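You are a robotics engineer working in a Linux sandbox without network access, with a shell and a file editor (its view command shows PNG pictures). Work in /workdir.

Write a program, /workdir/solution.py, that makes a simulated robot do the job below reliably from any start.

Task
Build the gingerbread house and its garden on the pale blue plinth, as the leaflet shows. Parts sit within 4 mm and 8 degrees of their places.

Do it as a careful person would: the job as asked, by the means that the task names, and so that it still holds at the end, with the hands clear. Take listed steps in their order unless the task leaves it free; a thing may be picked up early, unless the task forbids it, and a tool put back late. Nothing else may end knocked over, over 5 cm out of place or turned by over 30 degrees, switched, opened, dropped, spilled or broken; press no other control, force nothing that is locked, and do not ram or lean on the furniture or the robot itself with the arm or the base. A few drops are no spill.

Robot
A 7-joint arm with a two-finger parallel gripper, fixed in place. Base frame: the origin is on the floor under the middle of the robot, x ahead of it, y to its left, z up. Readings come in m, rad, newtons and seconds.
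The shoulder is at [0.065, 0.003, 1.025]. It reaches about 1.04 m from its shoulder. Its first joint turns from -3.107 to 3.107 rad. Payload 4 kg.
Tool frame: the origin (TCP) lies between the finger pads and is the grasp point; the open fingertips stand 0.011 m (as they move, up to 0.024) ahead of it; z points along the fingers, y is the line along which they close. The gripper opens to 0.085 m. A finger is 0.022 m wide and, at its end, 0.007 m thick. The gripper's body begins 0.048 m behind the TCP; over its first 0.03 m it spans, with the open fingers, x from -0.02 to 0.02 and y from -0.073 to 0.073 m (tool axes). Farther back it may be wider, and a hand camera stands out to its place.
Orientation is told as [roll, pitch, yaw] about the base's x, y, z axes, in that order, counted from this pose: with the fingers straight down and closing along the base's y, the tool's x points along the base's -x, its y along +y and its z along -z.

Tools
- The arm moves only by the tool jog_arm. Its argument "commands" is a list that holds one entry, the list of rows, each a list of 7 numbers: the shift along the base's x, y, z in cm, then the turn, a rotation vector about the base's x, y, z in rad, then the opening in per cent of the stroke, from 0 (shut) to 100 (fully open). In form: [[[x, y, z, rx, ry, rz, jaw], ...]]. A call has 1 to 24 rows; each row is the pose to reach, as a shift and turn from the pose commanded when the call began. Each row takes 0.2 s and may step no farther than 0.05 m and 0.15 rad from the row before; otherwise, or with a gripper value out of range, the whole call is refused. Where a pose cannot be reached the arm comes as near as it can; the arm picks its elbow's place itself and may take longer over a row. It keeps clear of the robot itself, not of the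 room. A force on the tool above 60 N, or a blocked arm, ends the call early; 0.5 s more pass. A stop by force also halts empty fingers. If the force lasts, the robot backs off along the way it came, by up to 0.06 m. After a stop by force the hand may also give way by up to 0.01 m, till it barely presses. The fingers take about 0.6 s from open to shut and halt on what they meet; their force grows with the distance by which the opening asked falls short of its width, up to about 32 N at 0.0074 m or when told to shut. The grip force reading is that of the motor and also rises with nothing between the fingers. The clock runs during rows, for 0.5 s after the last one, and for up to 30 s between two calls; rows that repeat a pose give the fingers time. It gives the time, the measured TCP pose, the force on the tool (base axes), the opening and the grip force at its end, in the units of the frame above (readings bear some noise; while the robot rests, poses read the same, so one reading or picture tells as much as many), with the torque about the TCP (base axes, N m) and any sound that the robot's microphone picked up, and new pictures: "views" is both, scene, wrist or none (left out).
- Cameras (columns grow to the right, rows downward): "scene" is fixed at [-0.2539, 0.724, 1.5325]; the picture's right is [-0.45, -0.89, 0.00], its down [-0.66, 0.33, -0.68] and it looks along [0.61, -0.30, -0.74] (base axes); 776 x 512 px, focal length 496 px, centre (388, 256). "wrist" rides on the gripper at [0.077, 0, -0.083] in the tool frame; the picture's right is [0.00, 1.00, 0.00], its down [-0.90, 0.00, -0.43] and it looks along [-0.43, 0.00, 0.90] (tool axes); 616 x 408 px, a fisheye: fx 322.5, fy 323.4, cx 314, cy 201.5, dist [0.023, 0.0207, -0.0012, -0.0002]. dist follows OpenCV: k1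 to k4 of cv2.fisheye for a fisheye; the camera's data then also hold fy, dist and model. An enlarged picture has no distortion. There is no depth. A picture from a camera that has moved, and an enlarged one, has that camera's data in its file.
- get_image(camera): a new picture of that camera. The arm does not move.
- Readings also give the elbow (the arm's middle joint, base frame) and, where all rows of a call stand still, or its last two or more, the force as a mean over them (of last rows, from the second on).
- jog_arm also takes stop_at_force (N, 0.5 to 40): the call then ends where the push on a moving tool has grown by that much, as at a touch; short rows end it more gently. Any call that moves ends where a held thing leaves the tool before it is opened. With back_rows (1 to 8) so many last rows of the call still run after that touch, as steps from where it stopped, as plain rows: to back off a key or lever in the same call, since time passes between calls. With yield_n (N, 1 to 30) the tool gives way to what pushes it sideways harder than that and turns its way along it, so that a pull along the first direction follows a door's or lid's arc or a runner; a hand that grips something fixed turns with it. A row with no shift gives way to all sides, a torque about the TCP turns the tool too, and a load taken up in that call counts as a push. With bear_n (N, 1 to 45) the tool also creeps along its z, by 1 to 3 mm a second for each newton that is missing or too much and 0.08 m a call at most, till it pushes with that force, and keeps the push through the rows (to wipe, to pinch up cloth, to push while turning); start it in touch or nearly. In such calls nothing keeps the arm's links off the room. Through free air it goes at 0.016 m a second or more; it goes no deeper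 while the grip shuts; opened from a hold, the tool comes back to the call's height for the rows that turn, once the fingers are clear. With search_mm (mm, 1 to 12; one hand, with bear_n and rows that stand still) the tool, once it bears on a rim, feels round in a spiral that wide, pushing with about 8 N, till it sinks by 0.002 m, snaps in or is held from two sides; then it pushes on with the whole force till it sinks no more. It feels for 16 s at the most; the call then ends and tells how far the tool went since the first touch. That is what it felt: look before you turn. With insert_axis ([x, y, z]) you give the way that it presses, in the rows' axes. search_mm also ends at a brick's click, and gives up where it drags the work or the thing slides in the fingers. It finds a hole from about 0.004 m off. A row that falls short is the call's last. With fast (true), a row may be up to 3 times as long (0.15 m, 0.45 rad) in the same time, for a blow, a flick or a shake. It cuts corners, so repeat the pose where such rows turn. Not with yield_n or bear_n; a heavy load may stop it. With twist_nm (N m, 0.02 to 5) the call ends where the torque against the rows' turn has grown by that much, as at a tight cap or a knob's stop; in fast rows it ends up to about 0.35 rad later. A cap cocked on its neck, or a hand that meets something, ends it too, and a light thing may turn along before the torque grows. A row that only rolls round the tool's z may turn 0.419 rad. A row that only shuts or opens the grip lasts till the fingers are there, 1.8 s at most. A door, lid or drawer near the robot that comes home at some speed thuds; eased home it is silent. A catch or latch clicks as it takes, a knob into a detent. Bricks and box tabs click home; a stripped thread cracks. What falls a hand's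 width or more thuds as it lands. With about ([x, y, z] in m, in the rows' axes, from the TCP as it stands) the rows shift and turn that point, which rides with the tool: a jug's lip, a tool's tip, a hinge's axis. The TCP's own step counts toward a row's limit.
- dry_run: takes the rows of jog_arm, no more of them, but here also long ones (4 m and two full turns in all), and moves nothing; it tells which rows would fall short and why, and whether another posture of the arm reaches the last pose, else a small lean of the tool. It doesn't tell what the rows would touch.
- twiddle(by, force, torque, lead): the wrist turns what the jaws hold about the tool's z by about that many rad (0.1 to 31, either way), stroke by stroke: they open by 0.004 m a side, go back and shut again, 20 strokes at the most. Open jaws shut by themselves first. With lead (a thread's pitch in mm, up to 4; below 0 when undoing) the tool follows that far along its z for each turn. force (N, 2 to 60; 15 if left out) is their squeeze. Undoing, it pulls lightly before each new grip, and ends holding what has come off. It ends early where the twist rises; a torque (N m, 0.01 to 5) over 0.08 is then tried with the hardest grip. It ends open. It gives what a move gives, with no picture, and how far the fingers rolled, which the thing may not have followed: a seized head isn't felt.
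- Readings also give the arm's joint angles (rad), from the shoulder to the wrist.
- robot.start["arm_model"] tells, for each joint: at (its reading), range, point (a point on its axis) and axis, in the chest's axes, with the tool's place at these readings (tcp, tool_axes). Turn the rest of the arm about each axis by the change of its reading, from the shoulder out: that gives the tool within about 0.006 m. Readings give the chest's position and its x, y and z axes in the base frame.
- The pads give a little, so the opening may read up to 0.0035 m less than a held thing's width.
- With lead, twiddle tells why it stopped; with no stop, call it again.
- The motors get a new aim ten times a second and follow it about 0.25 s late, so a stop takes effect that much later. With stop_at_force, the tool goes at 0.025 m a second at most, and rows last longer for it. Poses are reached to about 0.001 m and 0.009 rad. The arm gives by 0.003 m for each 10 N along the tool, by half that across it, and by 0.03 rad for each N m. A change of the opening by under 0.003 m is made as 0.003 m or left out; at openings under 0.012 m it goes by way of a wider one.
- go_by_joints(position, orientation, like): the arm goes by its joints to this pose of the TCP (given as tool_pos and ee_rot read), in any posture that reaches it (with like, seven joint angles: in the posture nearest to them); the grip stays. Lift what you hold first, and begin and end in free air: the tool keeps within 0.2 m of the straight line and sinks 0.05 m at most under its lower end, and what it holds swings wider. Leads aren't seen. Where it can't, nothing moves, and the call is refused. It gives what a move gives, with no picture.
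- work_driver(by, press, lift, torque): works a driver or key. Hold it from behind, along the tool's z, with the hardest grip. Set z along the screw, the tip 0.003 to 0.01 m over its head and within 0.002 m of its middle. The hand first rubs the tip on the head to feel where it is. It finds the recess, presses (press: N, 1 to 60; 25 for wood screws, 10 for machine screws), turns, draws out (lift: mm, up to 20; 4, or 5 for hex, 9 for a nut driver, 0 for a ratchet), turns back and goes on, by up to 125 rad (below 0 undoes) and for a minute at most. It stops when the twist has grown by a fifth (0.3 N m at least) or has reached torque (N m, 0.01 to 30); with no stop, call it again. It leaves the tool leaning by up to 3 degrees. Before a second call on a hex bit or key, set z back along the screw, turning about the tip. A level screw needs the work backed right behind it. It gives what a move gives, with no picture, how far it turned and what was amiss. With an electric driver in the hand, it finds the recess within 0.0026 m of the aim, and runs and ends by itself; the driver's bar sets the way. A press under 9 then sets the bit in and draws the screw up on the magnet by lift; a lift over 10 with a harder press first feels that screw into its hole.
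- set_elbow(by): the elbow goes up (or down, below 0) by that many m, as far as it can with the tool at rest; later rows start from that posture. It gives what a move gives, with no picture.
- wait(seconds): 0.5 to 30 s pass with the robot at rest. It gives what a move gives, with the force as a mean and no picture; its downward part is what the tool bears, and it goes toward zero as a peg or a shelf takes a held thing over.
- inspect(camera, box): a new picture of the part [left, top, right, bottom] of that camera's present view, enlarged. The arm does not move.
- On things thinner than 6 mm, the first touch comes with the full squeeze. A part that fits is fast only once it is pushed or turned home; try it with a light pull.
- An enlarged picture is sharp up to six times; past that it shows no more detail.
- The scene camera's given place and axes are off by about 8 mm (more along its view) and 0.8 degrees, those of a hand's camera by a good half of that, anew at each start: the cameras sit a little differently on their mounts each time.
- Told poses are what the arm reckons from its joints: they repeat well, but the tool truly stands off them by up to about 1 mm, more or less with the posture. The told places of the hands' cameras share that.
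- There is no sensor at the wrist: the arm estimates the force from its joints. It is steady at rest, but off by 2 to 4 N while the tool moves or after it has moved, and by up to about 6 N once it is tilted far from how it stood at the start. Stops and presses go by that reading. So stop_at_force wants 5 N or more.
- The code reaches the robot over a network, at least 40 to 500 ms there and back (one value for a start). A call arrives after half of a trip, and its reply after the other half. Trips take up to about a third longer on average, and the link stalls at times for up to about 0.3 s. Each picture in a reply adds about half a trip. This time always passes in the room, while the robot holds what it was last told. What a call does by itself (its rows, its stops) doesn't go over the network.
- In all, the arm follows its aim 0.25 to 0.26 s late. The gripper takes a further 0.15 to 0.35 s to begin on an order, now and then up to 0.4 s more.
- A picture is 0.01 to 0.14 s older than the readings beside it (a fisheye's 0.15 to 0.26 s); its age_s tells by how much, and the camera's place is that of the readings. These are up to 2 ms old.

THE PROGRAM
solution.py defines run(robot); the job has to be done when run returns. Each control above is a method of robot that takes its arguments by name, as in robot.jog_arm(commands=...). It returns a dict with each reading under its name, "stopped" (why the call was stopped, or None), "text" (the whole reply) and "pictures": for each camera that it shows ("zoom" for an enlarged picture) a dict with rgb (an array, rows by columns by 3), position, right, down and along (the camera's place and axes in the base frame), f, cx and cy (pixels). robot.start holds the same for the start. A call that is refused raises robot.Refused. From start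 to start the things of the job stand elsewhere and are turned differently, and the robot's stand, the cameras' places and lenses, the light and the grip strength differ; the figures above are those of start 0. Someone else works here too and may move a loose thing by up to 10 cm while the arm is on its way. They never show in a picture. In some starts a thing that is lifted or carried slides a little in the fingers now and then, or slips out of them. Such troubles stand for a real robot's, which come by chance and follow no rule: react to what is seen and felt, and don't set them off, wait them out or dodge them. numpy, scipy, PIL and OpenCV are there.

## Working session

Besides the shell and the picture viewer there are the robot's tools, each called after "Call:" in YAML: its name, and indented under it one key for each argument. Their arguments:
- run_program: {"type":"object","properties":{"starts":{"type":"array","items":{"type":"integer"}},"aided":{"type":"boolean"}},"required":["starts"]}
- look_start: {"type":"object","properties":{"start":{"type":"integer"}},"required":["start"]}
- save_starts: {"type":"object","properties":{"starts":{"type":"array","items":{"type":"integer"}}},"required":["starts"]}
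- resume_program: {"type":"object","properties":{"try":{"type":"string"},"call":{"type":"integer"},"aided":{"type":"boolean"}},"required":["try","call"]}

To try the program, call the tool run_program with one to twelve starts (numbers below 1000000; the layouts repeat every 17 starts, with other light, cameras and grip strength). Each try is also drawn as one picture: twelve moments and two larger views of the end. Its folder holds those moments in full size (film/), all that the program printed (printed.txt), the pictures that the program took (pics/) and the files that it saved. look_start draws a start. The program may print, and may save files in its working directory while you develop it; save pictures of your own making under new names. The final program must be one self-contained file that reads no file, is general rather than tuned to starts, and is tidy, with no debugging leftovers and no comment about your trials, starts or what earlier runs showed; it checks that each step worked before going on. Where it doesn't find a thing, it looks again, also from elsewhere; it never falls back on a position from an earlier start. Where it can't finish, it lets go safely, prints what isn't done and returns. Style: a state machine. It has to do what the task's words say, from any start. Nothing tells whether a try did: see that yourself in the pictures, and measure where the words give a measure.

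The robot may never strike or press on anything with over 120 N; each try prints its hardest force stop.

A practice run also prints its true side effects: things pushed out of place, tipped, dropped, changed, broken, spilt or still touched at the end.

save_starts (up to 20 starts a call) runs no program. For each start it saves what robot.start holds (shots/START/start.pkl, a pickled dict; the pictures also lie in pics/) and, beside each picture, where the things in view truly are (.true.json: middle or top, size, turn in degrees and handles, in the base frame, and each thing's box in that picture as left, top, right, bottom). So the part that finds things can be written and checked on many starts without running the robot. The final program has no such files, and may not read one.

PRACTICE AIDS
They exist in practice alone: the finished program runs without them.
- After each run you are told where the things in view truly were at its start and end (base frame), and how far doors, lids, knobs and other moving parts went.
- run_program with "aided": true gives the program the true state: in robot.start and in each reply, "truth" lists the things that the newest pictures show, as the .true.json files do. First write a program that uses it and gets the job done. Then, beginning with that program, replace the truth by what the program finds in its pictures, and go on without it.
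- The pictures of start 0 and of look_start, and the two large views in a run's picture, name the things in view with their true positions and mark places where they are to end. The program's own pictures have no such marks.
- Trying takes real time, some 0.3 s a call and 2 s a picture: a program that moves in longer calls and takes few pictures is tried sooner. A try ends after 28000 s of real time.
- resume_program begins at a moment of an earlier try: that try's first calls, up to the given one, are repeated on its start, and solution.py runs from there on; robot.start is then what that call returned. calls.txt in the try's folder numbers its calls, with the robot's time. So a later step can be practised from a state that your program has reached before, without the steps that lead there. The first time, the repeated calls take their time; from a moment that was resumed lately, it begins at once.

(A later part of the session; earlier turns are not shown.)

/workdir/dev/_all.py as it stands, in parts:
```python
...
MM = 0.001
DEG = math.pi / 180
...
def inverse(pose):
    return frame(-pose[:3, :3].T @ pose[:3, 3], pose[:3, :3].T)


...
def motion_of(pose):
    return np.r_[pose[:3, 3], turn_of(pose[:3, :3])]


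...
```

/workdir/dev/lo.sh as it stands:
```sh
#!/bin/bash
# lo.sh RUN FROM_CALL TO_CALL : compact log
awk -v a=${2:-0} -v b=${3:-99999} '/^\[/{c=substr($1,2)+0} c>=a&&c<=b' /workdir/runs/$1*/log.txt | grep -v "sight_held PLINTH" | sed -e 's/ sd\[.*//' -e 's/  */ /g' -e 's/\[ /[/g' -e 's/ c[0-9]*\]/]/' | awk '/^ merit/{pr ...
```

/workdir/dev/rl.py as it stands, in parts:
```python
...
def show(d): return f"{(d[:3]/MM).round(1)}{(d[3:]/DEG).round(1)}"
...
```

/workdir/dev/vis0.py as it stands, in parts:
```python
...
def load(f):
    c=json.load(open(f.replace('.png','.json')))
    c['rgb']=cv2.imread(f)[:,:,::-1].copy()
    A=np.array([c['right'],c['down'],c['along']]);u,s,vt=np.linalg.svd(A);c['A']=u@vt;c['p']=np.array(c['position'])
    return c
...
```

```bash
cd /workdir && cat src/c_vision.py; cat dev/rl.py dev/t32.py dev/lg.py
```

```text
# ---------------------------------------------------------------------------------------------------- vision

# Each colour's mean and deviation in redness, blueness and brightness, relative to the plinth's blue.
PALETTE = {
    "blue": ((0.0, 0.01, -0.1), (0.03, 0.06, 0.25)), "socket": ((-0.11, 0.2, -1.0), (0.06, 0.1, 0.3)),
    "wood": ((0.165, -0.44, -0.35), (0.025, 0.045, 0.3)),
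    "ginger": ((0.35, -0.49, -1.08), (0.045, 0.11, 0.4)), "chocolate": ((0.29, -0.21, -1.4), (0.045, 0.07, 0.27)),
    "wafer": ((0.155, -0.63, -0.6), (0.03, 0.1, 0.4)), "icing": ((0.15, -0.22, -0.05), (0.04, 0.08, 0.3)),
    "fir": ((-0.63, -0.7, -0.9), (0.16, 0.2, 0.42)), "lime": ((-0.43, -0.96, -0.45), (0.09, 0.17, 0.33)),
    "crimson": ((0.88, 0.02, -1.6), (0.18, 0.22, 0.4)),
    "red": ((0.94, -0.15, -1.4), (0.12, 0.12, 0.5)), "yellow": ((0.01, -1.05, -0.25), (0.06, 0.18, 0.35)),
    "orange": ((0.33, -0.38, -0.55), (0.04, 0.11, 0.35)), "purple": ((0.33, 0.22, -0.7), (0.07, 0.17, 0.45)),
}
BACKGROUND = {"blue", "wood"}
TO_FEATURES = np.array([[1, 0, 0], [-1.23, -1.15, 1], [0.3, 1, 0]], np.float32)


def likeness(logs, colour, shade=0.0):
    """How sure it is, from 0 to 1, that balanced logarithms of red, green and blue show a colour of the palette.

    The thing may lie in a shadow that takes up to `shade` off its brightness.
    """
    features = logs @ TO_FEATURES

    def density(name):
        mean, deviation = np.array(PALETTE[name], np.float32)
        off = features - mean
        off[..., 2] += np.clip(-off[..., 2], 0, shade)
        return np.exp(-0.5 * ((off / deviation) ** 2).sum(-1)) / deviation.prod()

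    own = density(colour)
    return own / (own + sum(density(name) for name in BACKGROUND - {colour}) + 3)


class View:
    """A picture with its camera's pose (x right, y down, z along the view)."""

    def __init__(self, picture):
        self.rgb = np.asarray(picture["rgb"])
        axes = np.array([picture["right"], picture["down"], picture["along"]], float).T
        self.pose = frame(picture["position"], Rotation.from_matrix(axes).as_matrix())
        self.focal = np.array([picture["f"], picture.get("fy", picture["f"])], float)
        self.centre = np.array([picture["cx"], picture["cy"]], float) - 0.5
        self.fisheye = picture.get("dist") if picture.get("model") == "fisheye" else None
        self.size = np.array(self.rgb.shape[1::-1])
        self.white, self.shade, self.blockers = None, 0.0, []

    @property
    def eye(self):
        return self.pose[:3, 3]

    def logs(self):
        return np.log(cv2.GaussianBlur(self.rgb.astype(np.float32), (0, 0), 0.7) + 8)

    def project(self, points):
        local = (np.asarray(points) - self.eye) @ self.pose[:3, :3]
        if self.fisheye is None:
            return self.centre + self.focal * local[..., :2] / np.maximum(local[..., 2:], 1e-3)
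        radius = np.linalg.norm(local[..., :2], axis=-1, keepdims=True) + 1e-12
        angle = np.arctan2(radius, local[..., 2:])
        bent = angle * (1 + sum(k * angle ** (2 * i + 2) for i, k in enumerate(self.fisheye)))
        return self.centre + self.focal * local[..., :2] * bent / radius

    def inside(self, pixels, margin=2):
        return ((pixels >= margin) & (pixels <= self.size - 1 - margin)).all(-1)

    def sample(self, image, pixels):
        """Values of an image of this view at a two-dimensional array of pixels."""
        return cv2.remap(image, pixels.astype(np.float32), None, cv2.INTER_LINEAR, borderMode=cv2.BORDER_REPLICATE)

    def free_of(self, bodies):
        """An image that is 1 wherever none of the bodies, and no part of the robot, is in the picture."""
        image = np.ones(self.rgb.shape[:2], np.float32)
        for body in [*bodies, *self.blockers]:
            for hull in body.shape.hulls:
                corners = placed(body.pose, hull.points[hull.vertices])
                corners = corners[(corners - self.eye) @ self.pose[:3, 2] > 0.02]
                if len(corners) > 2:
                    cv2.fillConvexPoly(image, cv2.convexHull(self.project(corners).astype(np.int32)), 0)
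        return cv2.erode(image, np.ones((5, 5), np.uint8))

    def sees(self, points, bodies):
        seen = self.inside(self.project(points))
        for body in [*bodies, *self.blockers]:
            if seen.any():
                seen[seen] = ~body.hides(points[seen], self.eye)
        return seen

    def likeness(self, pixels, colour):
        return likeness(self.sample(self.logs, pixels) - self.white, colour, self.shade)

    def flattened(self, image, plane, xs, ys):
        """An image of this view redrawn on a grid in the x-y plane of a pose, and which cells lie in the picture."""
        grid = np.stack([*np.meshgrid(xs, ys), np.zeros((len(ys), len(xs)))], -1)
        pixels = self.project(placed(plane, grid))
        return self.sample(image, pixels), self.inside(pixels)


class Trace:
    """How strongly a picture shows an edge at each distance from where a body's edges are expected."""

    def __init__(self, view, body, others, reach):
        points, tangents, first, second, outward, lengths, colours = body.shape.edges
        rays = unit(placed(inverse(body.pose), view.eye) - points)
        facing = np.c_[(first * rays).sum(1), (second * rays).sum(1)]
        bend = (first * second).sum(1)
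        rim, mark = (facing[:, 0] > 0) != (facing[:, 1] > 0), bend > 0.9999
        keep = rim | (facing.min(1) > 0.25) & (mark | (bend < 0.85))
        keep[keep] = view.sees(placed(body.pose, points[keep]), [body, *others])
        across = np.cross(tangents, rays)
        lengths = lengths * np.linalg.norm(across, axis=1)
        across = unit(across) * np.sign((across * outward).sum(1))[:, None]
        inset = body.shape.rounding * np.where(rim[:, None], 1.414 * outward - across, 0.414 * outward)
        self.view, self.points = view, (points - inset * ~mark[:, None])[keep]
        self.weights = (lengths * np.where(rim, 1.0, np.where(mark, 0.7, 0.3)))[keep]
        if not keep.any():
            return
        world = placed(body.pose, self.points)
        self.pixels = view.project(world)
        along, aside = (view.project(placed(body.pose, self.points + 0.1 * MM * way[keep])) - self.pixels
                        for way in (tangents, across))
        self.normals = unit(along)[:, ::-1] * [-1, 1]
        self.normals *= np.sign((self.normals * aside).sum(1))[:, None]
        self.scale = view.focal[0] / np.linalg.norm(world.mean(0) - view.eye)
        self.span = int(np.clip(reach * self.scale, 4, 90)) + 3
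        lines = self.pixels[:, None] + self.normals[:, None] * np.arange(-self.span, self.span + 1)[:, None]
        taps = [lines + along[:, None] * k for k in (-6, 0, 6)]
        slope = gaussian_filter1d(sum(view.sample(view.logs, tap) for tap in taps) / 3, 0.9, axis=1, order=1)
        self.contrast = np.linalg.norm(slope, axis=2) * view.inside(lines)
        self.response = self.contrast ** 2 / (self.contrast ** 2 + 0.04 ** 2)
        bounding = np.where(rim | mark, colours[:len(keep)], "")[keep]
        for colour in set(bounding) & set(PALETTE) if view.white is not None else ():
            rows, gap = bounding == colour, max(2, round(0.5 * MM * self.scale))
            match = np.pad(view.likeness(lines[rows], colour), ((0, 0), (gap, gap)), "edge")
            self.response[rows] *= 0.25 + 0.75 * match[:, :-2 * gap] * (1 - 0.6 * match[:, 2 * gap:])

    def offsets(self, pose):
        """How many pixels each edge sample lies outward of where it was traced, with the body at this pose."""
        return ((self.view.project(placed(pose, self.points)) - self.pixels) * self.normals).sum(1)

    def peaks(self, offsets):
        """Offset and strength of the edge that lies nearest to each of these offsets."""
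        cells, rows = np.arange(1 - self.span, self.span), np.arange(len(offsets))
        before, here, after = self.contrast[:, :-2], self.contrast[:, 1:-1], self.contrast[:, 2:]
        slack = 1.0 + 0.3 * MM * self.scale
        merit = (self.response[:, 1:-1] * ((here >= before) & (here > after))
                 * np.exp(-0.5 * ((cells - offsets[:, None]) / slack) ** 2))
        best = merit.argmax(1)
        before, here, after = before[rows, best], here[rows, best], after[rows, best]
        return cells[best] + 0.5 * (after - before) / np.maximum(2 * here - before - after, 1e-6), merit[rows, best]


Fit = collections.namedtuple("Fit", "pose quality")


def spread(x, y, z, roll, pitch, yaw):
    """Standard deviations of a pose, from millimetres and degrees."""
    return np.r_[np.array([x, y, z]) * MM, np.array([roll, pitch, yaw]) * DEG]


def fit(body, views, prior, others=(), pivot=None):
    """Fits a body's edges to pictures.

    The body may have moved, along and about the axes of `pivot`, by the standard deviations `prior`.  The result
    holds the pose and the share of the edges that were found.
    """
    pivot = body.pose if pivot is None else pivot
    local, rng = inverse(pivot) @ body.pose, np.random.default_rng(0)
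    lever = np.linalg.norm(placed(local, body.shape.corners), axis=1).max()
    change, width = np.zeros(6), 1.0

    def pose_at(amounts):
        return pivot @ motion(amounts * prior) @ local

    for stage in range(3):
        reach = 3 * width * (prior[:3].max() + lever * prior[3:].max())
        traces = [Trace(view, Body(body.shape, pose_at(change)), others, reach) for view in views]
        traces = [trace for trace in traces if len(trace.points) > 3]
        if not traces:
            return Fit(body.pose, 0.0)
        rates = [np.column_stack([trace.offsets(pose_at(change + step)) for step in np.eye(6) * 0.01]) / 0.01
                 for trace in traces]
        if stage < 2:
            change = change + best_shift(traces, rates, change, width, rng)
        width *= 0.3
    for _ in range(5):
        information, pull, found = np.eye(6), -change, 0.0
        for trace, rate in zip(traces, rates):
            offsets = trace.offsets(pose_at(change))
            peaks, strength = trace.peaks(offsets)
            weights = trace.weights / (10 * MM) * strength ** 2 / (0.4 ** 2 + (0.15 * MM * trace.scale) ** 2)
            information += rate.T @ (rate * weights[:, None])
            pull = pull + rate.T @ (weights * (peaks - offsets))
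            found += trace.weights @ strength
        change = change + np.linalg.solve(information, pull)
    return Fit(pose_at(change), found / sum(trace.weights.sum() for trace in traces))


def best_shift(traces, rates, change, width, rng):
    """The further change of pose that lays the edges best on the traces, by sampling ever more narrowly."""
    total = sum(trace.weights.sum() for trace in traces)

    def ranked(trials, blur):
        scores = -0.5 * ((change + trials) ** 2).sum(1) / 100
        for trace, rate in zip(traces, rates):
            offsets = trials @ rate.T
            response = gaussian_filter1d(trace.response, max(0.7, blur * np.median(offsets.std(0))), axis=1)
            response[:, [0, -1]] = 0
            cells = np.clip(np.rint(offsets).astype(int) + trace.span, 0, 2 * trace.span)
            scores += response[np.arange(len(rate)), cells] @ trace.weights / total
        return trials[np.argsort(-scores)]

    best, covariance = np.zeros(6), np.eye(6) * (1.4 * width) ** 2
    for count in (1500, 600, 400, 300, 300, 200, 200):
        elite = ranked(np.vstack([best, rng.multivariate_normal(best, covariance, count)]), 0.12)[:25]
        best, covariance = elite[0], 0.8 * np.cov(elite.T) + 0.12 * covariance
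    lines = np.vstack([np.eye(6), np.linalg.svd(np.vstack(rates), full_matrices=False)[2]])
    for _ in range(2):
        best = ranked(best + np.vstack([lines * step for step in np.linspace(-4, 4, 65) * width]), 0)[0]
    return best


def agreement(body, views, others, shifts=np.zeros((1, 3))):
    """How well, from 0 to 1, a body's visible skin has the right colours in the pictures, for each of some shifts."""
    points, normals, colours = (column[::len(column) // 150 + 1] for column in body.shape.skin)
    points, normals = placed(body.pose, points), normals @ body.pose[:3, :3].T
    right, total = collections.defaultdict(float), collections.defaultdict(float)
    for view in views:
        facing = (unit(view.eye - points) * normals).sum(1)
        seen = facing > 0.3
        seen[seen] = view.sees(points[seen], [body, *others])
        for colour in set(colours[seen]) & set(PALETTE):
            rows = seen & (colours == colour)
            right[colour] += view.likeness(view.project(points[rows] + shifts[:, None]), colour) @ facing[rows]
            total[colour] += facing[rows].sum()
    if not total:
        return np.zeros(len(shifts))
    return np.exp(sum(total[c] * np.log(right[c] / total[c] + 0.01) for c in total) / sum(total.values()))


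Finding = collections.namedtuple("Finding", "merit pose")
NOTHING = Finding(0.0, None)


def best_of(findings):
    return max([NOTHING, *findings], key=lambda finding: finding.merit)


def measure(body, views, others, prior, pivot):
    """Fits a body, and rates from 0 to 1 how well both edges and colours bear the fit out."""
    result = fit(body, views, prior, others, pivot)
    return Finding(result.quality * agreement(Body(body.shape, result.pose), views, others)[0], result.pose)


def track(body, views, others, pivot, usual, possible):
    """Measures a body that is usually about where it is thought to be, but may have slid or turned much farther.

    `usual` and `possible` are standard deviations along and about the axes of `pivot`.  A pose that would hide much
    of the body explains less of the pictures, and counts for less.
    """
    def in_view(pose):
        return sum(Trace(view, Body(body.shape, pose), others, 0).weights.sum() for view in views) + 1 * MM

    best = measure(body, views, others, usual, pivot)
    steps = [np.arange(-4, 5) * 1.5 * reach if reach > 2 * MM else [0] for reach in possible[:3]]
    slides = np.array(list(itertools.product(*steps))) @ pivot[:3, :3].T
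    scores = agreement(Body(body.shape, best.pose), views, others, slides)
    slide = slides[np.argmax(scores * (1 - 2 * np.linalg.norm(slides, axis=1)))]
    starts = [shifted(best.pose, slide)] if slide.any() else []
    if best.merit < 0.65:
        turns = [sign * 2.3 * angles for angles in np.diag(possible)[3:] if angles.max() > 5 * DEG for sign in (1, -1)]
        starts += [body.pose] + [pivot @ motion(six) @ inverse(pivot) @ body.pose for six in turns]
    poses = [fit(Body(body.shape, start), views, possible, others, pivot).pose for start in starts]
    rivals = [measure(Body(body.shape, pose), views, others, usual, pivot) for pose in poses]
    expected = in_view(best.pose)
    rival = best_of(Finding(merit * min(1.0, in_view(pose) / expected), pose) for merit, pose in rivals)
    return rival if rival.merit > 1.1 * best.merit + 0.06 else best


def find_plinth(view, shoulder, yaws):
    """The best fit of the plinth anywhere in a picture, starting from its pattern of pale blue and dark slots."""
    cell, half = 5 * MM, 42
    pattern = np.zeros((8 * half + 1,) * 2, np.float32)
    for outline, value in [(rectangle(0, 0, 210, 280), 1)] + [(mark[1], 0) for mark in PLINTH.marks]:
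        cv2.fillConvexPoly(pattern, np.rint(outline * MM / cell * 4 + 4 * half).astype(np.int32), value)
    pattern = cv2.resize(pattern, (2 * half + 1,) * 2, interpolation=cv2.INTER_AREA)
    rim = cv2.dilate(pattern, np.ones((9, 9), np.uint8))
    colours = view.rgb.astype(np.float32)
    blueness = np.minimum(colours[..., 2] - 0.6 * colours[..., 0], colours[..., 0] - 20)
    steps, best = np.arange(-1.0, 1.0, cell), (-1.0, None)
    planes = [frame(shoulder - UP * depth) for depth in np.arange(0.16, 0.42, 0.03)]
    maps = [view.flattened(blueness, plane, steps, steps) for plane in planes]
    for yaw in yaws:
        rotate = cv2.getRotationMatrix2D((half, half), -yaw, 1)
        template, mask = (cv2.warpAffine(image, rotate, pattern.shape) for image in (pattern, rim))
        template = mask * (template - (template * mask).sum() / mask.sum())
        for plane, (image, valid) in zip(planes, maps):
            scores = cv2.matchTemplate(image * valid, template, cv2.TM_CCORR) / np.abs(template).sum()
            _, score, _, (column, row) = cv2.minMaxLoc(scores)
            if score > best[0]:
                best = score, plane @ frame([steps[column + half], steps[row + half], 0], turn(UP * yaw * DEG))
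    ray = unit(best[1][:3, 3] - view.eye)
    fits = [fit(Body(PLINTH, shifted(best[1], ray * depth)), [view], spread(6, 6, 12, 0.7, 0.7, 2))
            for depth in np.arange(-0.06, 0.2, 0.025)]
    return max(fits, key=lambda result: result.quality)


def calibrate(tools, views, plinths, mount):
    """The wrist camera's error on its mount and the plinth's pose that agree best with the plinth's fits."""
    points = box(105, 140, (0, 0)) * MM
    seen = [placed(inverse(view.pose) @ plinth, points) for view, plinth in zip(views, plinths)]
    level = frame(plinths[0][:3, 3], turn(UP * math.atan2(plinths[0][1, 0], plinths[0][0, 0])))
    prior = np.r_[spread(5, 5, 7, 0.6, 0.6, 0.6), spread(50, 50, 50, 0.1, 0.1, 10)]

    def misses(amounts):
        error, change = (motion(six) for six in (amounts * prior).reshape(2, 6))
        gaps = [placed(tool @ mount @ error, corners) - placed(level @ change, points)
                for tool, corners in zip(tools, seen)]
        return np.r_[np.ravel(gaps) / (0.7 * MM), amounts]

    result = least_squares(misses, np.zeros(12), loss="soft_l1", f_scale=2.0)
    error, change = (motion(six) for six in (result.x * prior).reshape(2, 6))
    return error, level @ change, 0.7 * MM * np.sqrt(np.mean(result.fun[:-12] ** 2))
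from ld import *
import _all
class Run:
    def __init__(s,name):
        s.dir=glob.glob(f'/workdir/runs/{name}*')[0];s.L=pickle.load(open(s.dir+'/log.pkl','rb'))
        s.files=[f for f in sorted(glob.glob(s.dir+'/pics/*.png'),key=lambda f:int(os.path.basename(f).split('_')[0])) if not os.path.basename(f).startswith('000_')]
        s.kit=s.L['snaps'][-1]['kit'] if s.L['snaps'] else None;s.fits=s.L['fits']
    def rgb(s,i):
        d=s.L['views'][i]
        for k in sorted(range(len(s.files)),key=lambda k:abs(k-(d['n']-1)))[:6]:
            im=cv2.imread(s.files[k])[:,:,::-1].copy()
            if int(im.sum())==d['sum']: return im
        raise KeyError(i)
    def view(s,i,pose=None,white=None,tool=None):
        d=s.L['views'][i];v=View.__new__(View);v.rgb=s.rgb(i);v.pose=d['pose'] if pose is None else pose
        v.focal,v.centre,v.fisheye=d['focal'],d['centre'],d['fisheye'];v.size=np.array(v.rgb.shape[1::-1]);v.white=d['white'] if white is None else white
        v.shade=d.get("shade",0);v.camera=d['camera'];v.blockers=[Body(hand(round(d['width']),v.camera=='scene'),d['tool'] if tool is None else tool)]
        if v.camera=='scene':
            a=Arm.__new__(Arm);a.shoulder=d['shoulder'];a.elbow=d['elbow'];a.pose=d['tool'];v.blockers+=a.links()
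        return v
    def fit(s,k):
        f=s.fits[k];sh=lambda n:eval(n,vars(_all))
        return Body(sh(f['shape']),f['pose']),[s.view(*v) for v in f['views']],f['prior'],[Body(sh(n),p) for n,p in f['others']],f['pivot'],Fit(*f['result'][:2])
def show(d): return f"{(d[:3]/MM).round(1)}{(d[3:]/DEG).round(1)}"
def label(im,t): cv2.putText(im,t,(4,16),0,.5,(0,0,0),3);cv2.putText(im,t,(4,16),0,.5,(255,255,255),1);return im
def rect(v,plane,x0,x1,y0,y1,s=6,grid=10,outl=()):
    xs=np.arange(x0*s,x1*s)/s*MM;ys=np.arange(y1*s,y0*s,-1)/s*MM
    im=v.flattened(v.rgb,plane,xs,ys)[0].copy()
    for x in range(-200,200,grid):
        for y in range(-200,200,grid): cv2.drawMarker(im,(int((x-x0)*s),int((y1-y)*s)),(255,255,255) if x and y else (0,255,255),cv2.MARKER_CROSS,5)
    for o in outl: cv2.polylines(im,[((np.array(o)-[x0,y1])*[s,-s]*16).astype(np.int32)],True,(0,255,255),1,cv2.LINE_AA,4)
    return im
if __name__=='__main__':
    R=Run(sys.argv[1]);ims=[];o=dict(a.split('=') for a in sys.argv[2:] if '=' in a)
    for k in [int(a) for a in sys.argv[2:] if '=' not in a]:
        b,V,prior,O,pv,r=R.fit(k)
        for v in V:
            im=v.rgb.copy()
            if o.get('p'): im=draw(v,[b],im,(255,0,255),O)
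            if not o.get('raw'): im=draw(v,[Body(b.shape,r.pose)],im,(0,255,255),O)
            if o.get('h'): im=draw(v,v.blockers[:1],im,(255,255,0)) 
            sc=int(o.get('s',440))/max(im.shape[:2]);ims.append(label(cv2.resize(im,None,fx=sc,fy=sc,interpolation=cv2.INTER_AREA),f'{k} {R.fits[k]["who"]} q{r.quality:.2f}'))
    save('m.png',ims,int(o.get('c',4 if len(ims)>6 else 3 if len(ims)!=4 else 2)))
from rl import *
ims=[]
for a in sys.argv[1:]:
    n,k=a.split(':');k=int(k);R=Run(n);b,V,prior,O,pv,r=R.fit(k)
    for v in V[:2]:
        im=draw(v,[Body(b.shape,r.pose)],draw(v,[b],v.rgb.copy(),(255,0,255),O),(0,255,255),O);sc=400/max(im.shape[:2]);ims.append(label(cv2.resize(im,None,fx=sc,fy=sc,interpolation=cv2.INTER_AREA),a[4:]))
save('m.png',ims,4)
from ld import *
def mkview(d):
    v=View.__new__(View); v.rgb=cv2.imdecode(d['png'],1); v.pose=d['pose'];v.focal=d['focal'];v.centre=d['centre'];v.fisheye=d['fisheye']
    v.size=np.array(v.rgb.shape[1::-1]);v.white=d.get('white');v.matches={};v.tag=d['tag'];v.tool=d['tool'];v.width=d['width']
    v.scene=np.linalg.norm(v.pose[:3,3]-d['tool'][:3,3])>.13
    v.blockers=[Body(hand(round(d['width']),bool(v.scene)),d['tool'])]
    if v.scene:
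        a=Arm.__new__(Arm);a.shoulder=np.array([.06,0,1.025]);a.elbow=d['elbow'];a.pose=d['tool'];v.blockers+=a.links()
    return v
def survey(folder):
    L=pickle.load(open(folder+'/log.pkl','rb'));V=[mkview(d) for d in L['views']]
    for v in V:
        if v.tag=='cal': v.pose=v.pose@L['err']
    return L['kit'],V
def surveys():
    return {int(f.split('start')[1]):f for f in sorted(glob.glob('/workdir/runs/01[2-4]_start*'))}
RACKED=[(DOOR_GABLE,55,235,-1),(WINDOW_GABLE,100,235,-1),(WALL,55,360,-1),(WALL,100,360,-1),(DARK_TREE,10,285,-1),(DARK_TREE,10,370,-1),(DOOR,10,200,-1),(FIGURE,-35,200,-1),(FENCE,-35,285,-1),(FENCE,-35,370,-1),(CANDY,-110,380,-1),(CANDY,-110,330,-1),(LIGHT_TREE,-120,-200,-17),(LIGHT_TREE,-120,-285,-17)]
def racked(kit): return [Body(s,kit@at(x,y,z,-90)) for s,x,y,z in RACKED]
KIT12=frame([.5,.12,.743]); ERR12=motion(np.array([-.7,-3.6,5,-2,-5,-3])*MM)
def old(run,n):
    f=glob.glob(f'/workdir/runs/{run:03d}_start12/pics/{n:03d}_*.png')[0]; v=View(pic(f))
    v.scene=v.rgb.shape[1]==776
    if not v.scene: v.pose=v.pose@ERR12
    return v
def balanced(f):
    kit,V=survey(f);B=racked(kit);PL=Body(PLINTH,kit)
    sc=[v for v in V if v.scene]
    g=placed(kit,np.array(list(itertools.product(range(-100,101,10),range(-130,131,10),[0])))*MM)
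    def white(vs): return np.median(np.vstack([v.sample(v.logs,v.project(g[v.sees(g,B)])[None])[0] for v in vs]),0)
    w=white([v for v in V if v.tag=='cal'])
    for v in V: v.white=w
    w=white(sc[-1:])
    for v in sc: v.white=w
    r=fit(PL,sc[-1:],spread(20,20,20,1,1,1),B);r=fit(Body(PLINTH,r.pose),sc[-1:],spread(3,3,3,1,1,1),B)
    for v in sc: v.pose=kit@inverse(r.pose)@v.pose
    w=white(sc[-1:])
    for v in sc: v.white=w
    return kit,V,B
```

```bash
cd /workdir/dev && cat ld.py | head -30; python t32.py 026_start53:185 026_start53:187 026_start53:189 026_start53:191 026_start53:193 026_start53:197
```

```text
import glob,json,sys,os,pickle
_src=''.join(open(f).read() for f in sorted(glob.glob('/workdir/src/[a-y]_*.py')))
open('/workdir/dev/_all.py','w').write(_src)
from _all import *
def pic(f):
    c=json.load(open(f.replace('.png','.json')));c['rgb']=cv2.imread(f)[:,:,::-1].copy();return c
def save(f,ims,cols=3,scale=1):
    if scale!=1: ims=[cv2.resize(i,None,fx=scale,fy=scale,interpolation=cv2.INTER_AREA if scale<1 else cv2.INTER_CUBIC) for i in ims]
    W=max(i.shape[1] for i in ims);H=max(i.shape[0] for i in ims);M=np.zeros((H*((len(ims)+cols-1)//cols),W*min(cols,len(ims)),3),np.uint8)
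    for k,i in enumerate(ims): M[(k//cols)*H:(k//cols)*H+i.shape[0],(k%cols)*W:(k%cols)*W+i.shape[1]]=i
    cv2.imwrite('/workdir/pics/'+f,M[:,:,::-1])
def draw(view,bodies,im=None,col=(0,255,255),others=(),s=1):
    if im is None: im=view.rgb.copy() if s==1 else cv2.resize(view.rgb,None,fx=s,fy=s,interpolation=cv2.INTER_CUBIC)
    for b in bodies:
        P,T,n1,n2,out,L,c=b.shape.edges;R=b.pose[:3,:3];P=placed(b.pose,P);e=view.eye-P
        f1=((n1@R.T)*e).sum(1)>0;f2=((n2@R.T)*e).sum(1)>0;d=(n1*n2).sum(1)
        k=(f1!=f2)|(f1&f2&((d<.85)|(d>.9999)));k&=view.sees(P,[*bodies,*others])
        for p,t,l in zip(P[k],T[k]@R.T,L[k]):
            u=((view.project([p-t*l*.3,p+t*l*.3])+.5)*s-.5)*16
            cv2.line(im,tuple(u[0].astype(int)),tuple(u[1].astype(int)),col,1,cv2.LINE_AA,4)
    return im
np.set_printoptions(suppress=True,linewidth=200)
```

View /workdir/pics/m.png

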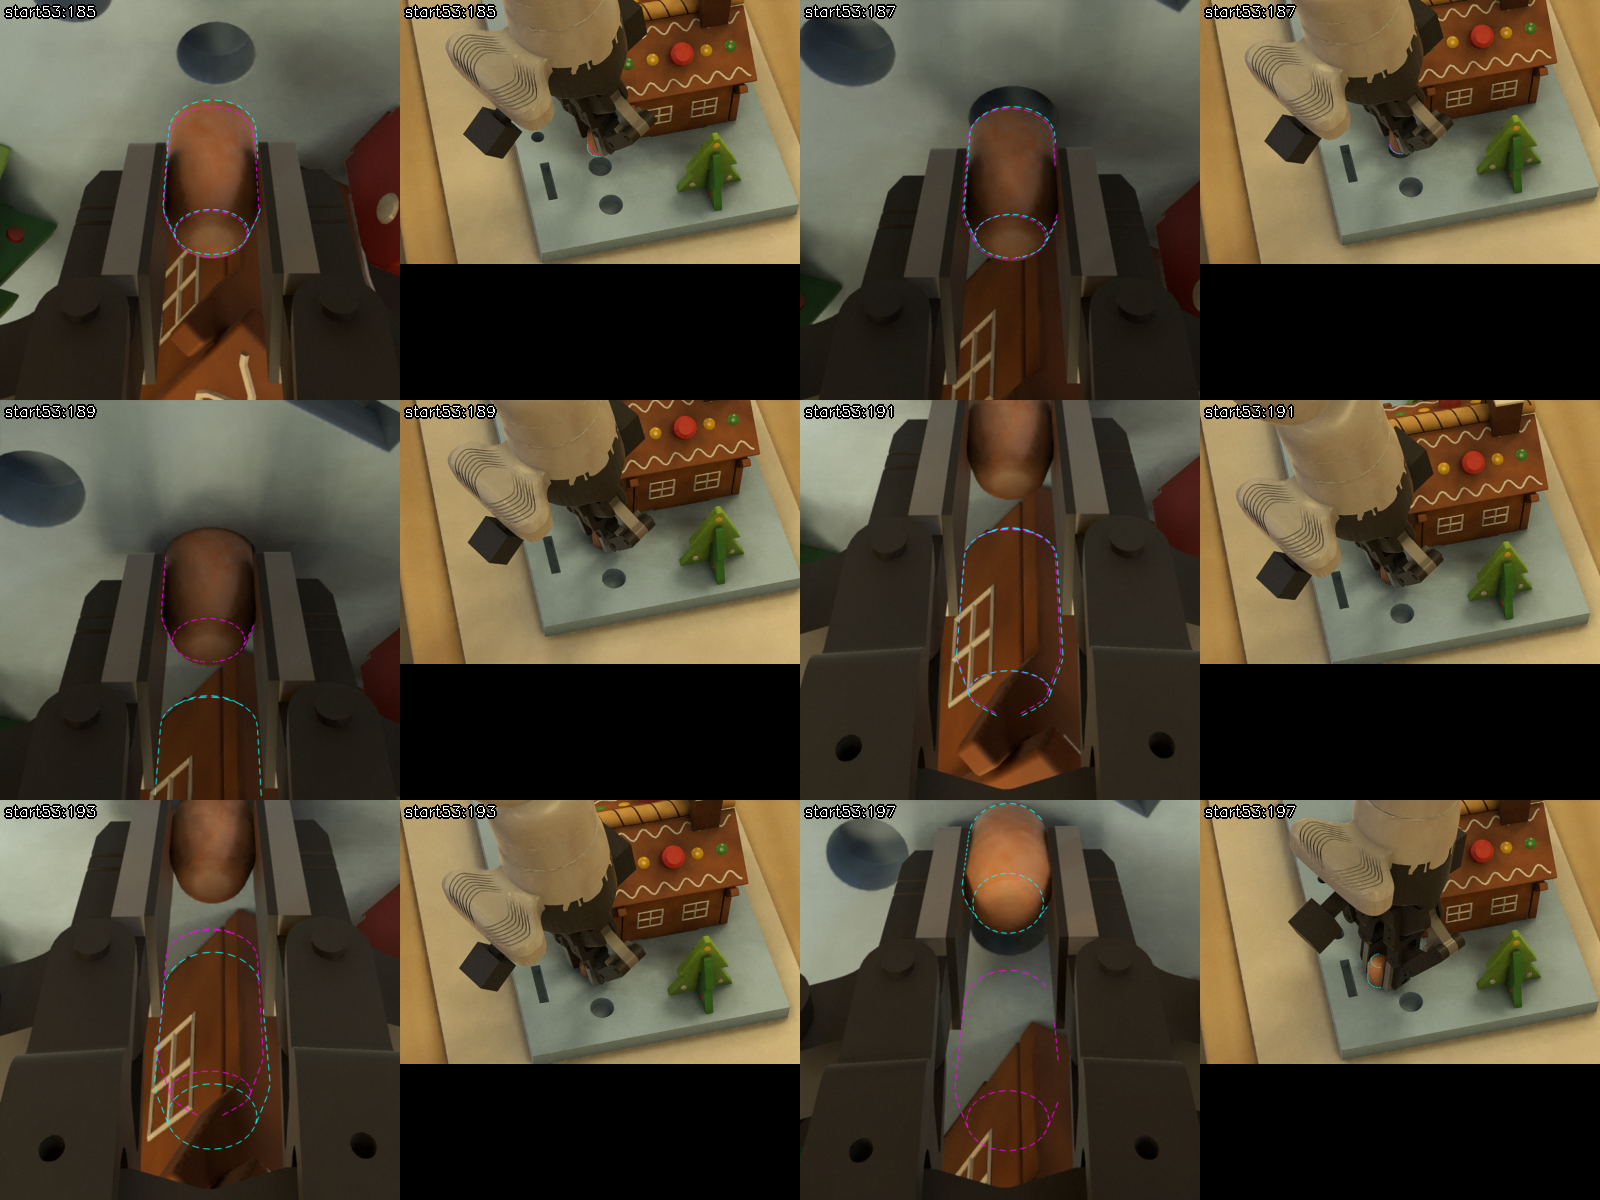

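```bash
cd /workdir/dev && cat > t35.py <<'E'
from rl import *
rows=[]
for d in sorted(glob.glob('/workdir/runs/02[0-46-9]_*')+glob.glob('/workdir/runs/019_*')+glob.glob('/workdir/runs/03*')):
    try: L=pickle.load(open(d+'/log.pkl','rb'))
    except Exception as e: continue
    for k,f in enumerate(L['fits']):
        if f['who']=='sight_held' and f['shape']!='PLINTH':
            pv=f['pivot'];p0=f['pose'];p1=f['result'][0]
            m=motion_of(inverse(pv)@p1@inverse(p0)@pv)
            if np.linalg.norm(m[:3])>5*MM or np.linalg.norm(m[3:])>7*DEG:
                print(os.path.basename(d),k,f['state'],f['shape'],f"m{f['result'][1]:.2f}",show(m))
E
python t35.py
```

```text
023_start34 199 insert CANDY m0.19 [4.  0.2 3. ][ 0.1 -9.2  0.1]
023_start40 88 lift CHIMNEY m0.21 [ 3.   1.2 22. ][-0.  -2.2 -3.4]
024_start37 204 insert CANDY m0.28 [3.4 0.2 1.8][ 0.2 -8.   0.2]
024_start39 173 insert ORANGE_GUMDROP m0.51 [-22.9  -0.2  24.6][0.1 0.5 0.6]
024_start44 69 insert WALL m0.54 [ 1.9 -0.1 -8.8][-0.5 -0.3 -0.1]
024_start44 75 insert WALL m0.55 [  2.    0.3 -10.2][0.9 0.  0.2]
024_start46 59 approach PANEL m0.51 [ 0.  -0.   5.1][-0.  -0.6 -4.3]
024_start47 115 insert DARK_TREE m0.61 [-2.  -0.1  6.4][0.4 8.7 0. ]
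024_start49 174 align ORANGE_GUMDROP m0.54 [-18.8  -0.9  20.3][0.3 1.3 1.4]
024_start49 186 align ORANGE_GUMDROP m0.53 [-12.5  -0.1  13.7][0.1 3.4 0.3]
024_start49 198 align ORANGE_GUMDROP m0.50 [-14.5  -0.3  15.7][0.2 3.5 0.7]
024_start49 210 align ORANGE_GUMDROP m0.49 [-12.6  -0.1  13.4][0.2 2.7 0.1]
024_start49 222 align ORANGE_GUMDROP m0.51 [-9.8 -0.2 10.9][0.1 2.7 0.3]
024_start49 234 align ORANGE_GUMDROP m0.48 [-18.7   0.3  20.9][-0.2  0.9 -0.4]
024_start49 246 align ORANGE_GUMDROP m0.53 [-10.2   0.1  10.9][ 0.3  6.4 -0.1]
024_start50 198 insert CANDY m0.19 [ 3.6 -0.1  1. ][ 0.1 -8.8  0.1]
026_start44 20 insert DOOR_GABLE m0.68 [-5.1 -0.4 -6.2][-0.2  7.5  0.2]
026_start44 28 insert DOOR_GABLE m0.65 [-6.   0.2 -6. ][-0.   5.6 -0. ]
026_start44 36 insert DOOR_GABLE m0.63 [-6.3 -0.1 -6.1][0.2 7.3 0. ]
026_start44 44 insert DOOR_GABLE m0.69 [-6.4  0.  -5.7][-0.3  6.6 -0.2]
026_start44 52 insert DOOR_GABLE m0.72 [-7.6  0.6 -6.8][0.6 3.1 0. ]
026_start44 92 insert DOOR_GABLE m0.77 [ 4.3 -0.5 -4.6][ 0.6 -9.4  0.2]
026_start44 102 insert DOOR_GABLE m0.68 [-1.  -0.2 -9.3][ 0.5 -2.8  0.5]
026_start44 110 insert DOOR_GABLE m0.74 [ 1.5 -0.  -5.5][-0.3 -3.1  0.1]
026_start44 262 insert FIGURE m0.63 [ 0.7 -0.1 -9.2][ 0.1  4.7 -0.3]
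026_start44 270 insert FIGURE m0.65 [-3.6 -0.3 -9.1][0.2 5.9 0.6]
026_start44 286 insert FIGURE m0.55 [ 0.8  0.2 -7.5][-1.  11.1 -0.8]
026_start49 204 insert CANDY m0.32 [-0.8 -0.3 -6. ][-0.5  0.6  0.1]
026_start49 210 insert CANDY m0.21 [4.6 0.1 2.4][  0.3 -11.5   0.2]
026_start53 189 insert ORANGE_GUMDROP m0.48 [-20.7  -0.1 -29.7][ 0.  -5.5  0.5]
026_start53 193 recover ORANGE_GUMDROP m0.29 [-3.4  0.1 -4.4][  0.4 -13.9  -0.2]
026_start53 197 recover ORANGE_GUMDROP m0.53 [22.4 -0.2 26.7][ 0.2  1.1 -0.2]
026_start53 224 insert CANDY m0.20 [-27.9   0.3   8.6][ 0.7  5.6 -0.7]
026_start54 193 insert ORANGE_GUMDROP m0.49 [-19.9  -0.2  22.6][ 0.2 -4.6  0.2]
026_start55 60 approach PANEL m0.65 [1.2 0.1 6.9][-0.7  2.2  1.6]
026_start55 206 insert CANDY m0.16 [ 5.  -0.3 -1.4][  0.4 -10.7   0.1]
```

```bash
cd /workdir && bash dev/lo.sh 026_start44 40 135 150;  bash dev/lo.sh 026_start44 150 200 150
```

```text
[43 t92] grip w20.0 g0.0 F[-3. 0. -0.] plan 0.0 g0.0 pk0.0 z[-0. 0. -1.] x[-0. -1. 0.] -> z[-0. 0. -1.] x[-0. -1. 0.] r2 True
 fit12 sight_part DOOR_GABLE m0.89 d[-0.4 0.1 -0. ][0. 0.2 -0.1]
 ask 6.2 -> 7.2/2.1
 ask 6.2 -> 6.7/3.4
[48 t97] lift w6.7 g3.4 F[-3. 0. -0.] 
[49 t100] carry w6.7 g2.6 F[-1. -0. -2.] 
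[51 t103] approach w6.7 g2.5 F[-2. 2. -2.] 
 fit14 sight_held DOOR_GABLE m0.79 d[-1.2 -0.2 0.1][0.4 0.2 -0.1]
[57 t108] align w6.7 g3.0 F[-2. -1. -1.] off[-1.1 -1. 41.8][0.4 0.1 -0.2] done=False
 fit16 sight_held DOOR_GABLE m0.78 d[-0.3 -0.4 -0.4][0. -0.3 -0. ]
[61 t109] insert w6.7 g3.0 F[-2. -1. -2.] off[-0. 0.5 16.6][0.3 -0.2 -0.2] done=False
 fit18 sight_held DOOR_GABLE m0.82 d[0.6 -0. 1.7][0.3 -0.5 0.2]
 fit20 sight_held DOOR_GABLE m0.68 d[4.1 0.1 6.6][-0.2 -7.5 -0.1]
[72 t117] withdraw w6.7 g3.3 F[0. 2. 1.] off[4.1 -0.4 7.9][-0.1 -7.8 -0.1] done=False
[73 t119] align w6.7 g3.0 F[-2. 2. -3.] off[4.1 -0.4 7.9][-0.1 -7.8 -0.1] done=False
 fit22 sight_held DOOR_GABLE m0.67 d[-0.4 0.3 0.2][0.2 0.1 -0. ]
[78 t122] align w6.7 g2.9 F[-0. 0. -2.] off[3.9 -0.3 17.4][0.1 -7.7 -0.1] done=False
 fit24 sight_held DOOR_GABLE m0.57 d[0.3 -0.3 0. ][0. -0.1 -0.1]
[82 t123] insert w6.7 g2.8 F[-0. 0. -2.] off[0.7 -0. 17.1][-0.2 -0.4 -0.1] done=False
 fit26 sight_held DOOR_GABLE m0.58 d[1.1 0.1 1. ][0. -1.7 -0. ]
 fit28 sight_held DOOR_GABLE m0.65 d[1.1 -0.2 6.5][0. -5.6 0.1]
[93 t132] withdraw w6.7 g3.3 F[-3. 2. 2.] off[2.5 -0.2 7.3][-0.1 -7.2 -0.1] done=False
[94 t134] align w6.7 g2.8 F[-2. 0. -3.] off[2.5 -0.2 7.3][-0.1 -7.2 -0.1] done=False
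 fit30 sight_held DOOR_GABLE m0.66 d[0.4 -0. 0.1][0.1 0. -0.1]
[99 t137] align w6.7 g2.9 F[-2. 2. -2.] off[3. -0.4 17.3][-0.1 -7.2 -0.1] done=False
 fit32 sight_held DOOR_GABLE m0.61 d[-0.3 0.1 -0.5][-0. 0.2 -0. ]
[103 t138] insert w6.7 g2.7 F[-3. 1. -3.] off[0.2 0. 16.8][0.1 -0. 0.1] done=False
 fit34 sight_held DOOR_GABLE m0.65 d[1.1 -0.3 1. ][-0.2 -1.3 -0.1]
 fit36 sight_held DOOR_GABLE m0.63 d[2.5 0.3 6.6][0.2 -7.3 0. ]
[114 t146] withdraw w6.7 g2.6 F[-2. 2. 1.] off[3.7 -0.3 6.8][0.2 -8.1 0. ] done=False
[115 t148] align w6.7 g2.9 F[-2. 2. -3.] off[3.7 -0.3 6.8][0.2 -8.1 0. ] done=False
 fit38 sight_held DOOR_GABLE m0.61 d[-0.8 -0. -0.4][-0.1 0.2 -0. ]
[120 t152] align w6.7 g2.9 F[-2. 1. -1.] off[2.7 -0.6 15.7][0.1 -8. -0. ] done=False
 fit40 sight_held DOOR_GABLE m0.55 d[-0.1 -0.2 -1. ][0.1 -0.1 0.1]
[124 t153] insert w6.7 g3.1 F[-2. 1. -1.] off[0.1 0.3 16.2][-0.2 -0.3 0.1] done=False
 fit42 sight_held DOOR_GABLE m0.59 d[0.7 -0.5 -0.2][-0.6 -1.1 0.2]
 fit44 sight_held DOOR_GABLE m0.69 d[1.9 -0.2 6.5][-0.2 -6.6 0.3]
[135 t161] withdraw w6.7 g3.3 F[-1. 2. 1.] off[2.7 0.2 6.5][-0.7 -7.5 0.6] done=False

[156 t176] withdraw w6.7 g2.8 F[-0. 2. 0.] off[0.5 -0.1 8.8][0.2 -4.3 0. ] done=False
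[157 t178] align w6.7 g3.2 F[-1. 1. -5.] off[0.5 -0.1 8.8][0.2 -4.3 0. ] done=False
 fit54 sight_held DOOR_GABLE m0.76 d[0.2 0.1 -0.3][-0.1 0.1 -0. ]
[162 t181] align w6.7 g3.1 F[-2. 0. -2.] off[1.1 -0.2 15.3][0.2 -4.3 -0.1] done=False
 fit56 sight_held DOOR_GABLE m0.72 d[2.4 0.2 -1.3][0. -3.8 -0. ]
[167 t184] align w6.7 g2.7 F[-1. 1. -1.] off[2.4 0.5 16.1][0. -3.8 0.1] done=False
 fit58 sight_held DOOR_GABLE m0.68 d[-2.5 0.2 1.9][-0.1 4. 0. ]
[172 t187] align w6.7 g3.0 F[-1. -1. -2.] off[-2.7 0. 18.8][-0.1 4.1 0.1] done=False
 fit60 sight_held DOOR_GABLE m0.67 d[-0.3 -0.4 0.2][-0. -0.1 0.3]
[176 t187] insert w6.7 g2.6 F[-1. -1. -2.] off[-0.5 -0.5 16.9][-0.4 -0.1 0.3] done=False
 fit62 sight_held DOOR_GABLE m0.68 d[0.6 -0.3 1. ][-0.2 -3.4 0.4]
 fit64 sight_held DOOR_GABLE m0.53 d[-2.5 0.2 0.7][0.2 0.5 -0.5]
[187 t196] release w6.7 g3.1 F[-1. 2. 2.] off[-2.6 0.1 -0.6][-0.3 -2.9 0.1] done=False
[189 t200] check w15.7 g0.2 F[0. 1. -3.] off[0. 0. 0.][0. 0. 0.] done=False
 fit65 confirm DOOR_GABLE m0.71 d[-0.1 0.1 8.8][-0.2 -4.8 -0. ]
[192 t201] choose door gable w15.7 g0.2 F[0. 2. -3.] off[-0.1 0.1 8.8][-0.2 -4.8 -0. ] done=False
[192 t201] examine door gable w15.7 g0.2 F[0. 2. -3.] 
 fit66 examine DOOR_GABLE m0.58 d[4.5 0.2 2.3][-0.6 -4.9 -0.1]
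 at_rest door gable m0.02 [-6. 2. 5.] up[0. 1. -0.] x[-0. -1. 0.]
 seated door gable m0.51 [-17. 1. 38.] up[0.1 -0. 1. ] x[-0. -1. 0.1]
```

```bash
cd /workdir/dev && python t32.py 026_start44:14 026_start44:16 026_start44:18 026_start44:20 026_start44:24 026_start44:26; sed -n 1,75p ../runs/026_start44/log.txt | cut -c1-140 | head -64
```

```text
[0 t0 c1] find_kit  w85.1 g0.1 F[0. 0. 0.] 
[1 t0 c3] calibrate  w85.1 g0.1 F[0. 0. 0.] 
   fit0 calibrate PLINTH q0.82 d[-7.8 -8.8  0. ][-1.3 -0.   0.4]
   fit1 calibrate PLINTH q0.82 d[-0.  0. -0.][-0. -0.  0.]
   fit2 calibrate PLINTH q0.76 d[-0.1 -0.8 -0.5][ 0.1 -0.5  0. ]
   fit3 calibrate PLINTH q0.77 d[ 0.1 -0.  -0.1][-0.1 -0.  -0. ]
   fit4 calibrate PLINTH q0.84 d[0.  1.6 0.7][-0.1  0.8  0.1]
   fit5 calibrate PLINTH q0.82 d[ 0. -0.  0.][-0.  0. -0.]
   fit6 calibrate PLINTH q0.82 d[0.2 0.1 0. ][ 0.3  0.  -0.1]
   fit7 calibrate PLINTH q0.82 d[0. 0. 0.][0. 0. 0.]
   fit8 calibrate PLINTH q0.76 d[-0.3 -0.6  0.3][0.2 0.  0.2]
   fit9 calibrate PLINTH q0.76 d[-0.1  1.5 -1. ][ 0.1 -0.4  0.2]
[19 t27 c4] survey  w85.1 g0.1 F[-1.  1.  0.] 
   fit10 register_scene PLINTH q0.86 d[-0.  -0.1  0.1][-0.  0.  0.]
   locate left roof panel m0.55 [-180.  -88.   -8.] up[ 0.  -0.2  1. ] x[0. 1. 0.]
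   locate right roof panel m0.54 [  62. -196.   -6.] up[-0.  0.  1.] x[ 1.  -0.2 -0. ]
   locate ridge roll m0.54 [ -93. -239.  -10.] up[0. 0. 1.] x[0. 1. 0.]
   locate chimney m0.53 [  32. -395.    3.] up[ 0. -0.  1.] x[-0. -1.  0.]
   locate orange gumdrop m0.67 [-157.  419.   -2.] up[0.1 0.  1. ] x[-0.7 -0.7  0.1]
   locate purple gumdrop m0.79 [-131.   14.   -2.] up[ 0. -0.  1.] x[-0.7 -0.7  0. ]
[38 t57 c30] choose  w85.1 g0.1 F[-2.  1. -0.] 
[38 t57 c30] reach door gable w85.1 g0.1 F[-2.  1. -0.] 
   fit11 sight_part DOOR_GABLE m0.85 d[-0.9 -0.2 -0.1][-0.1  0.1  0. ]
[43 t92 c31] grip  w20.0 g0.0 F[-3.  0. -0.] plan 0.0 g0.0 pk0.0 z[-0.  0. -1.] x[-0. -1.  0.] -> z[-0.  0. -1.] x[-0. -1.  0.] r2 True
   fit12 sight_part DOOR_GABLE m0.89 d[-0.4  0.1 -0. ][ 0.   0.2 -0.1]
   ask 6.2 -> 7.2/2.1
   ask 6.2 -> 6.7/3.4
[48 t97 c31] lift  w6.7 g3.4 F[-3.  0. -0.] 
[49 t100 c31] carry  w6.7 g2.6 F[-1. -0. -2.] 
[51 t103 c31] approach  w6.7 g2.5 F[-2.  2. -2.] 
   fit13 sight_held PLINTH q0.72 d[0.2 0.1 0.6][-0.1  0.  -0. ]
   fit14 sight_held DOOR_GABLE m0.79 d[-1.2 -0.2  0.1][ 0.4  0.2 -0.1]
[57 t108 c31] align  w6.7 g3.0 F[-2. -1. -1.] off[-1.1 -1.  41.8][ 0.4  0.1 -0.2] done=False
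   fit15 sight_held PLINTH q0.80 d[-0.1  0.3  0.6][-0.1  0.1 -0. ]
   fit16 sight_held DOOR_GABLE m0.78 d[-0.3 -0.4 -0.4][ 0.  -0.3 -0. ]
[61 t109 c32] insert  w6.7 g3.0 F[-2. -1. -2.] off[-0.   0.5 16.6][ 0.3 -0.2 -0.2] done=False
   fit17 sight_held PLINTH q0.80 d[-0.   0.2  0.6][-0.1  0.1  0. ]
   fit18 sight_held DOOR_GABLE m0.82 d[ 0.6 -0.   1.7][ 0.3 -0.5  0.2]
   fit19 sight_held PLINTH q0.80 d[0.1 0.3 0.6][-0.1  0.1 -0. ]
   fit20 sight_held DOOR_GABLE m0.68 d[4.1 0.1 6.6][-0.2 -7.5 -0.1]
[72 t117 c33] withdraw  w6.7 g3.3 F[0. 2. 1.] off[ 4.1 -0.4  7.9][-0.1 -7.8 -0.1] done=False
[73 t119 c33] align  w6.7 g3.0 F[-2.  2. -3.] off[ 4.1 -0.4  7.9][-0.1 -7.8 -0.1] done=False
   fit21 sight_held PLINTH q0.77 d[0.2 0.2 0.6][-0.1  0.1 -0. ]
   fit22 sight_held DOOR_GABLE m0.67 d[-0.4  0.3  0.2][ 0.2  0.1 -0. ]
[78 t122 c33] align  w6.7 g2.9 F[-0.  0. -2.] off[ 3.9 -0.3 17.4][ 0.1 -7.7 -0.1] done=False
   fit23 sight_held PLINTH q0.80 d[-0.1 -0.3  0.7][-0.1  0.1 -0. ]
   fit24 sight_held DOOR_GABLE m0.57 d[ 0.3 -0.3  0. ][ 0.  -0.1 -0.1]
[82 t123 c34] insert  w6.7 g2.8 F[-0.  0. -2.] off[ 0.7 -0.  17.1][-0.2 -0.4 -0.1] done=False
   fit25 sight_held PLINTH q0.81 d[-0.1  0.1  0.6][-0.1  0.1 -0. ]
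   fit26 sight_held DOOR_GABLE m0.58 d[1.1 0.1 1. ][ 0.  -1.7 -0. ]
   fit27 sight_held PLINTH q0.79 d[-0.1 -0.1  0.6][-0.1  0.1 -0. ]
   fit28 sight_held DOOR_GABLE m0.65 d[ 1.1 -0.2  6.5][ 0.  -5.6  0.1]
[93 t132 c35] withdraw  w6.7 g3.3 F[-3.  2.  2.] off[ 2.5 -0.2  7.3][-0.1 -7.2 -0.1] done=False
[94 t134 c35] align  w6.7 g2.8 F[-2.  0. -3.] off[ 2.5 -0.2  7.3][-0.1 -7.2 -0.1] done=False
   fit29 sight_held PLINTH q0.81 d[-0.2 -0.2  0.6][-0.1  0.1  0. ]
   fit30 sight_held DOOR_GABLE m0.66 d[ 0.4 -0.   0.1][ 0.1  0.  -0.1]
[99 t137 c35] align  w6.7 g2.9 F[-2.  2. -2.] off[ 3.  -0.4 17.3][-0.1 -7.2 -0.1] done=False
   fit31 sight_held PLINTH q0.79 d[-0.1 -0.4  0.3][-0.1  0.1 -0. ]
   fit32 sight_held DOOR_GABLE m0.61 d[-0.3  0.1 -0.5][-0.   0.2 -0. ]
[103 t138 c36] insert  w6.7 g2.7 F[-3.  1. -3.] off[ 0.2  0.  16.8][ 0.1 -0.   0.1] done=False
   fit33 sight_held PLINTH q0.80 d[-0.2 -0.3  0.4][-0.1  0.1 -0. ]
   fit34 sight_held DOOR_GABLE m0.65 d[ 1.1 -0.3  1. ][-0.2 -1.3 -0.1]
   fit35 sight_held PLINTH q0.79 d[-0.2 -0.5  0.4][-0.2  0.1 -0. ]
   fit36 sight_held DOOR_GABLE m0.63 d[2.5 0.3 6.6][ 0.2 -7.3  0. ]
```

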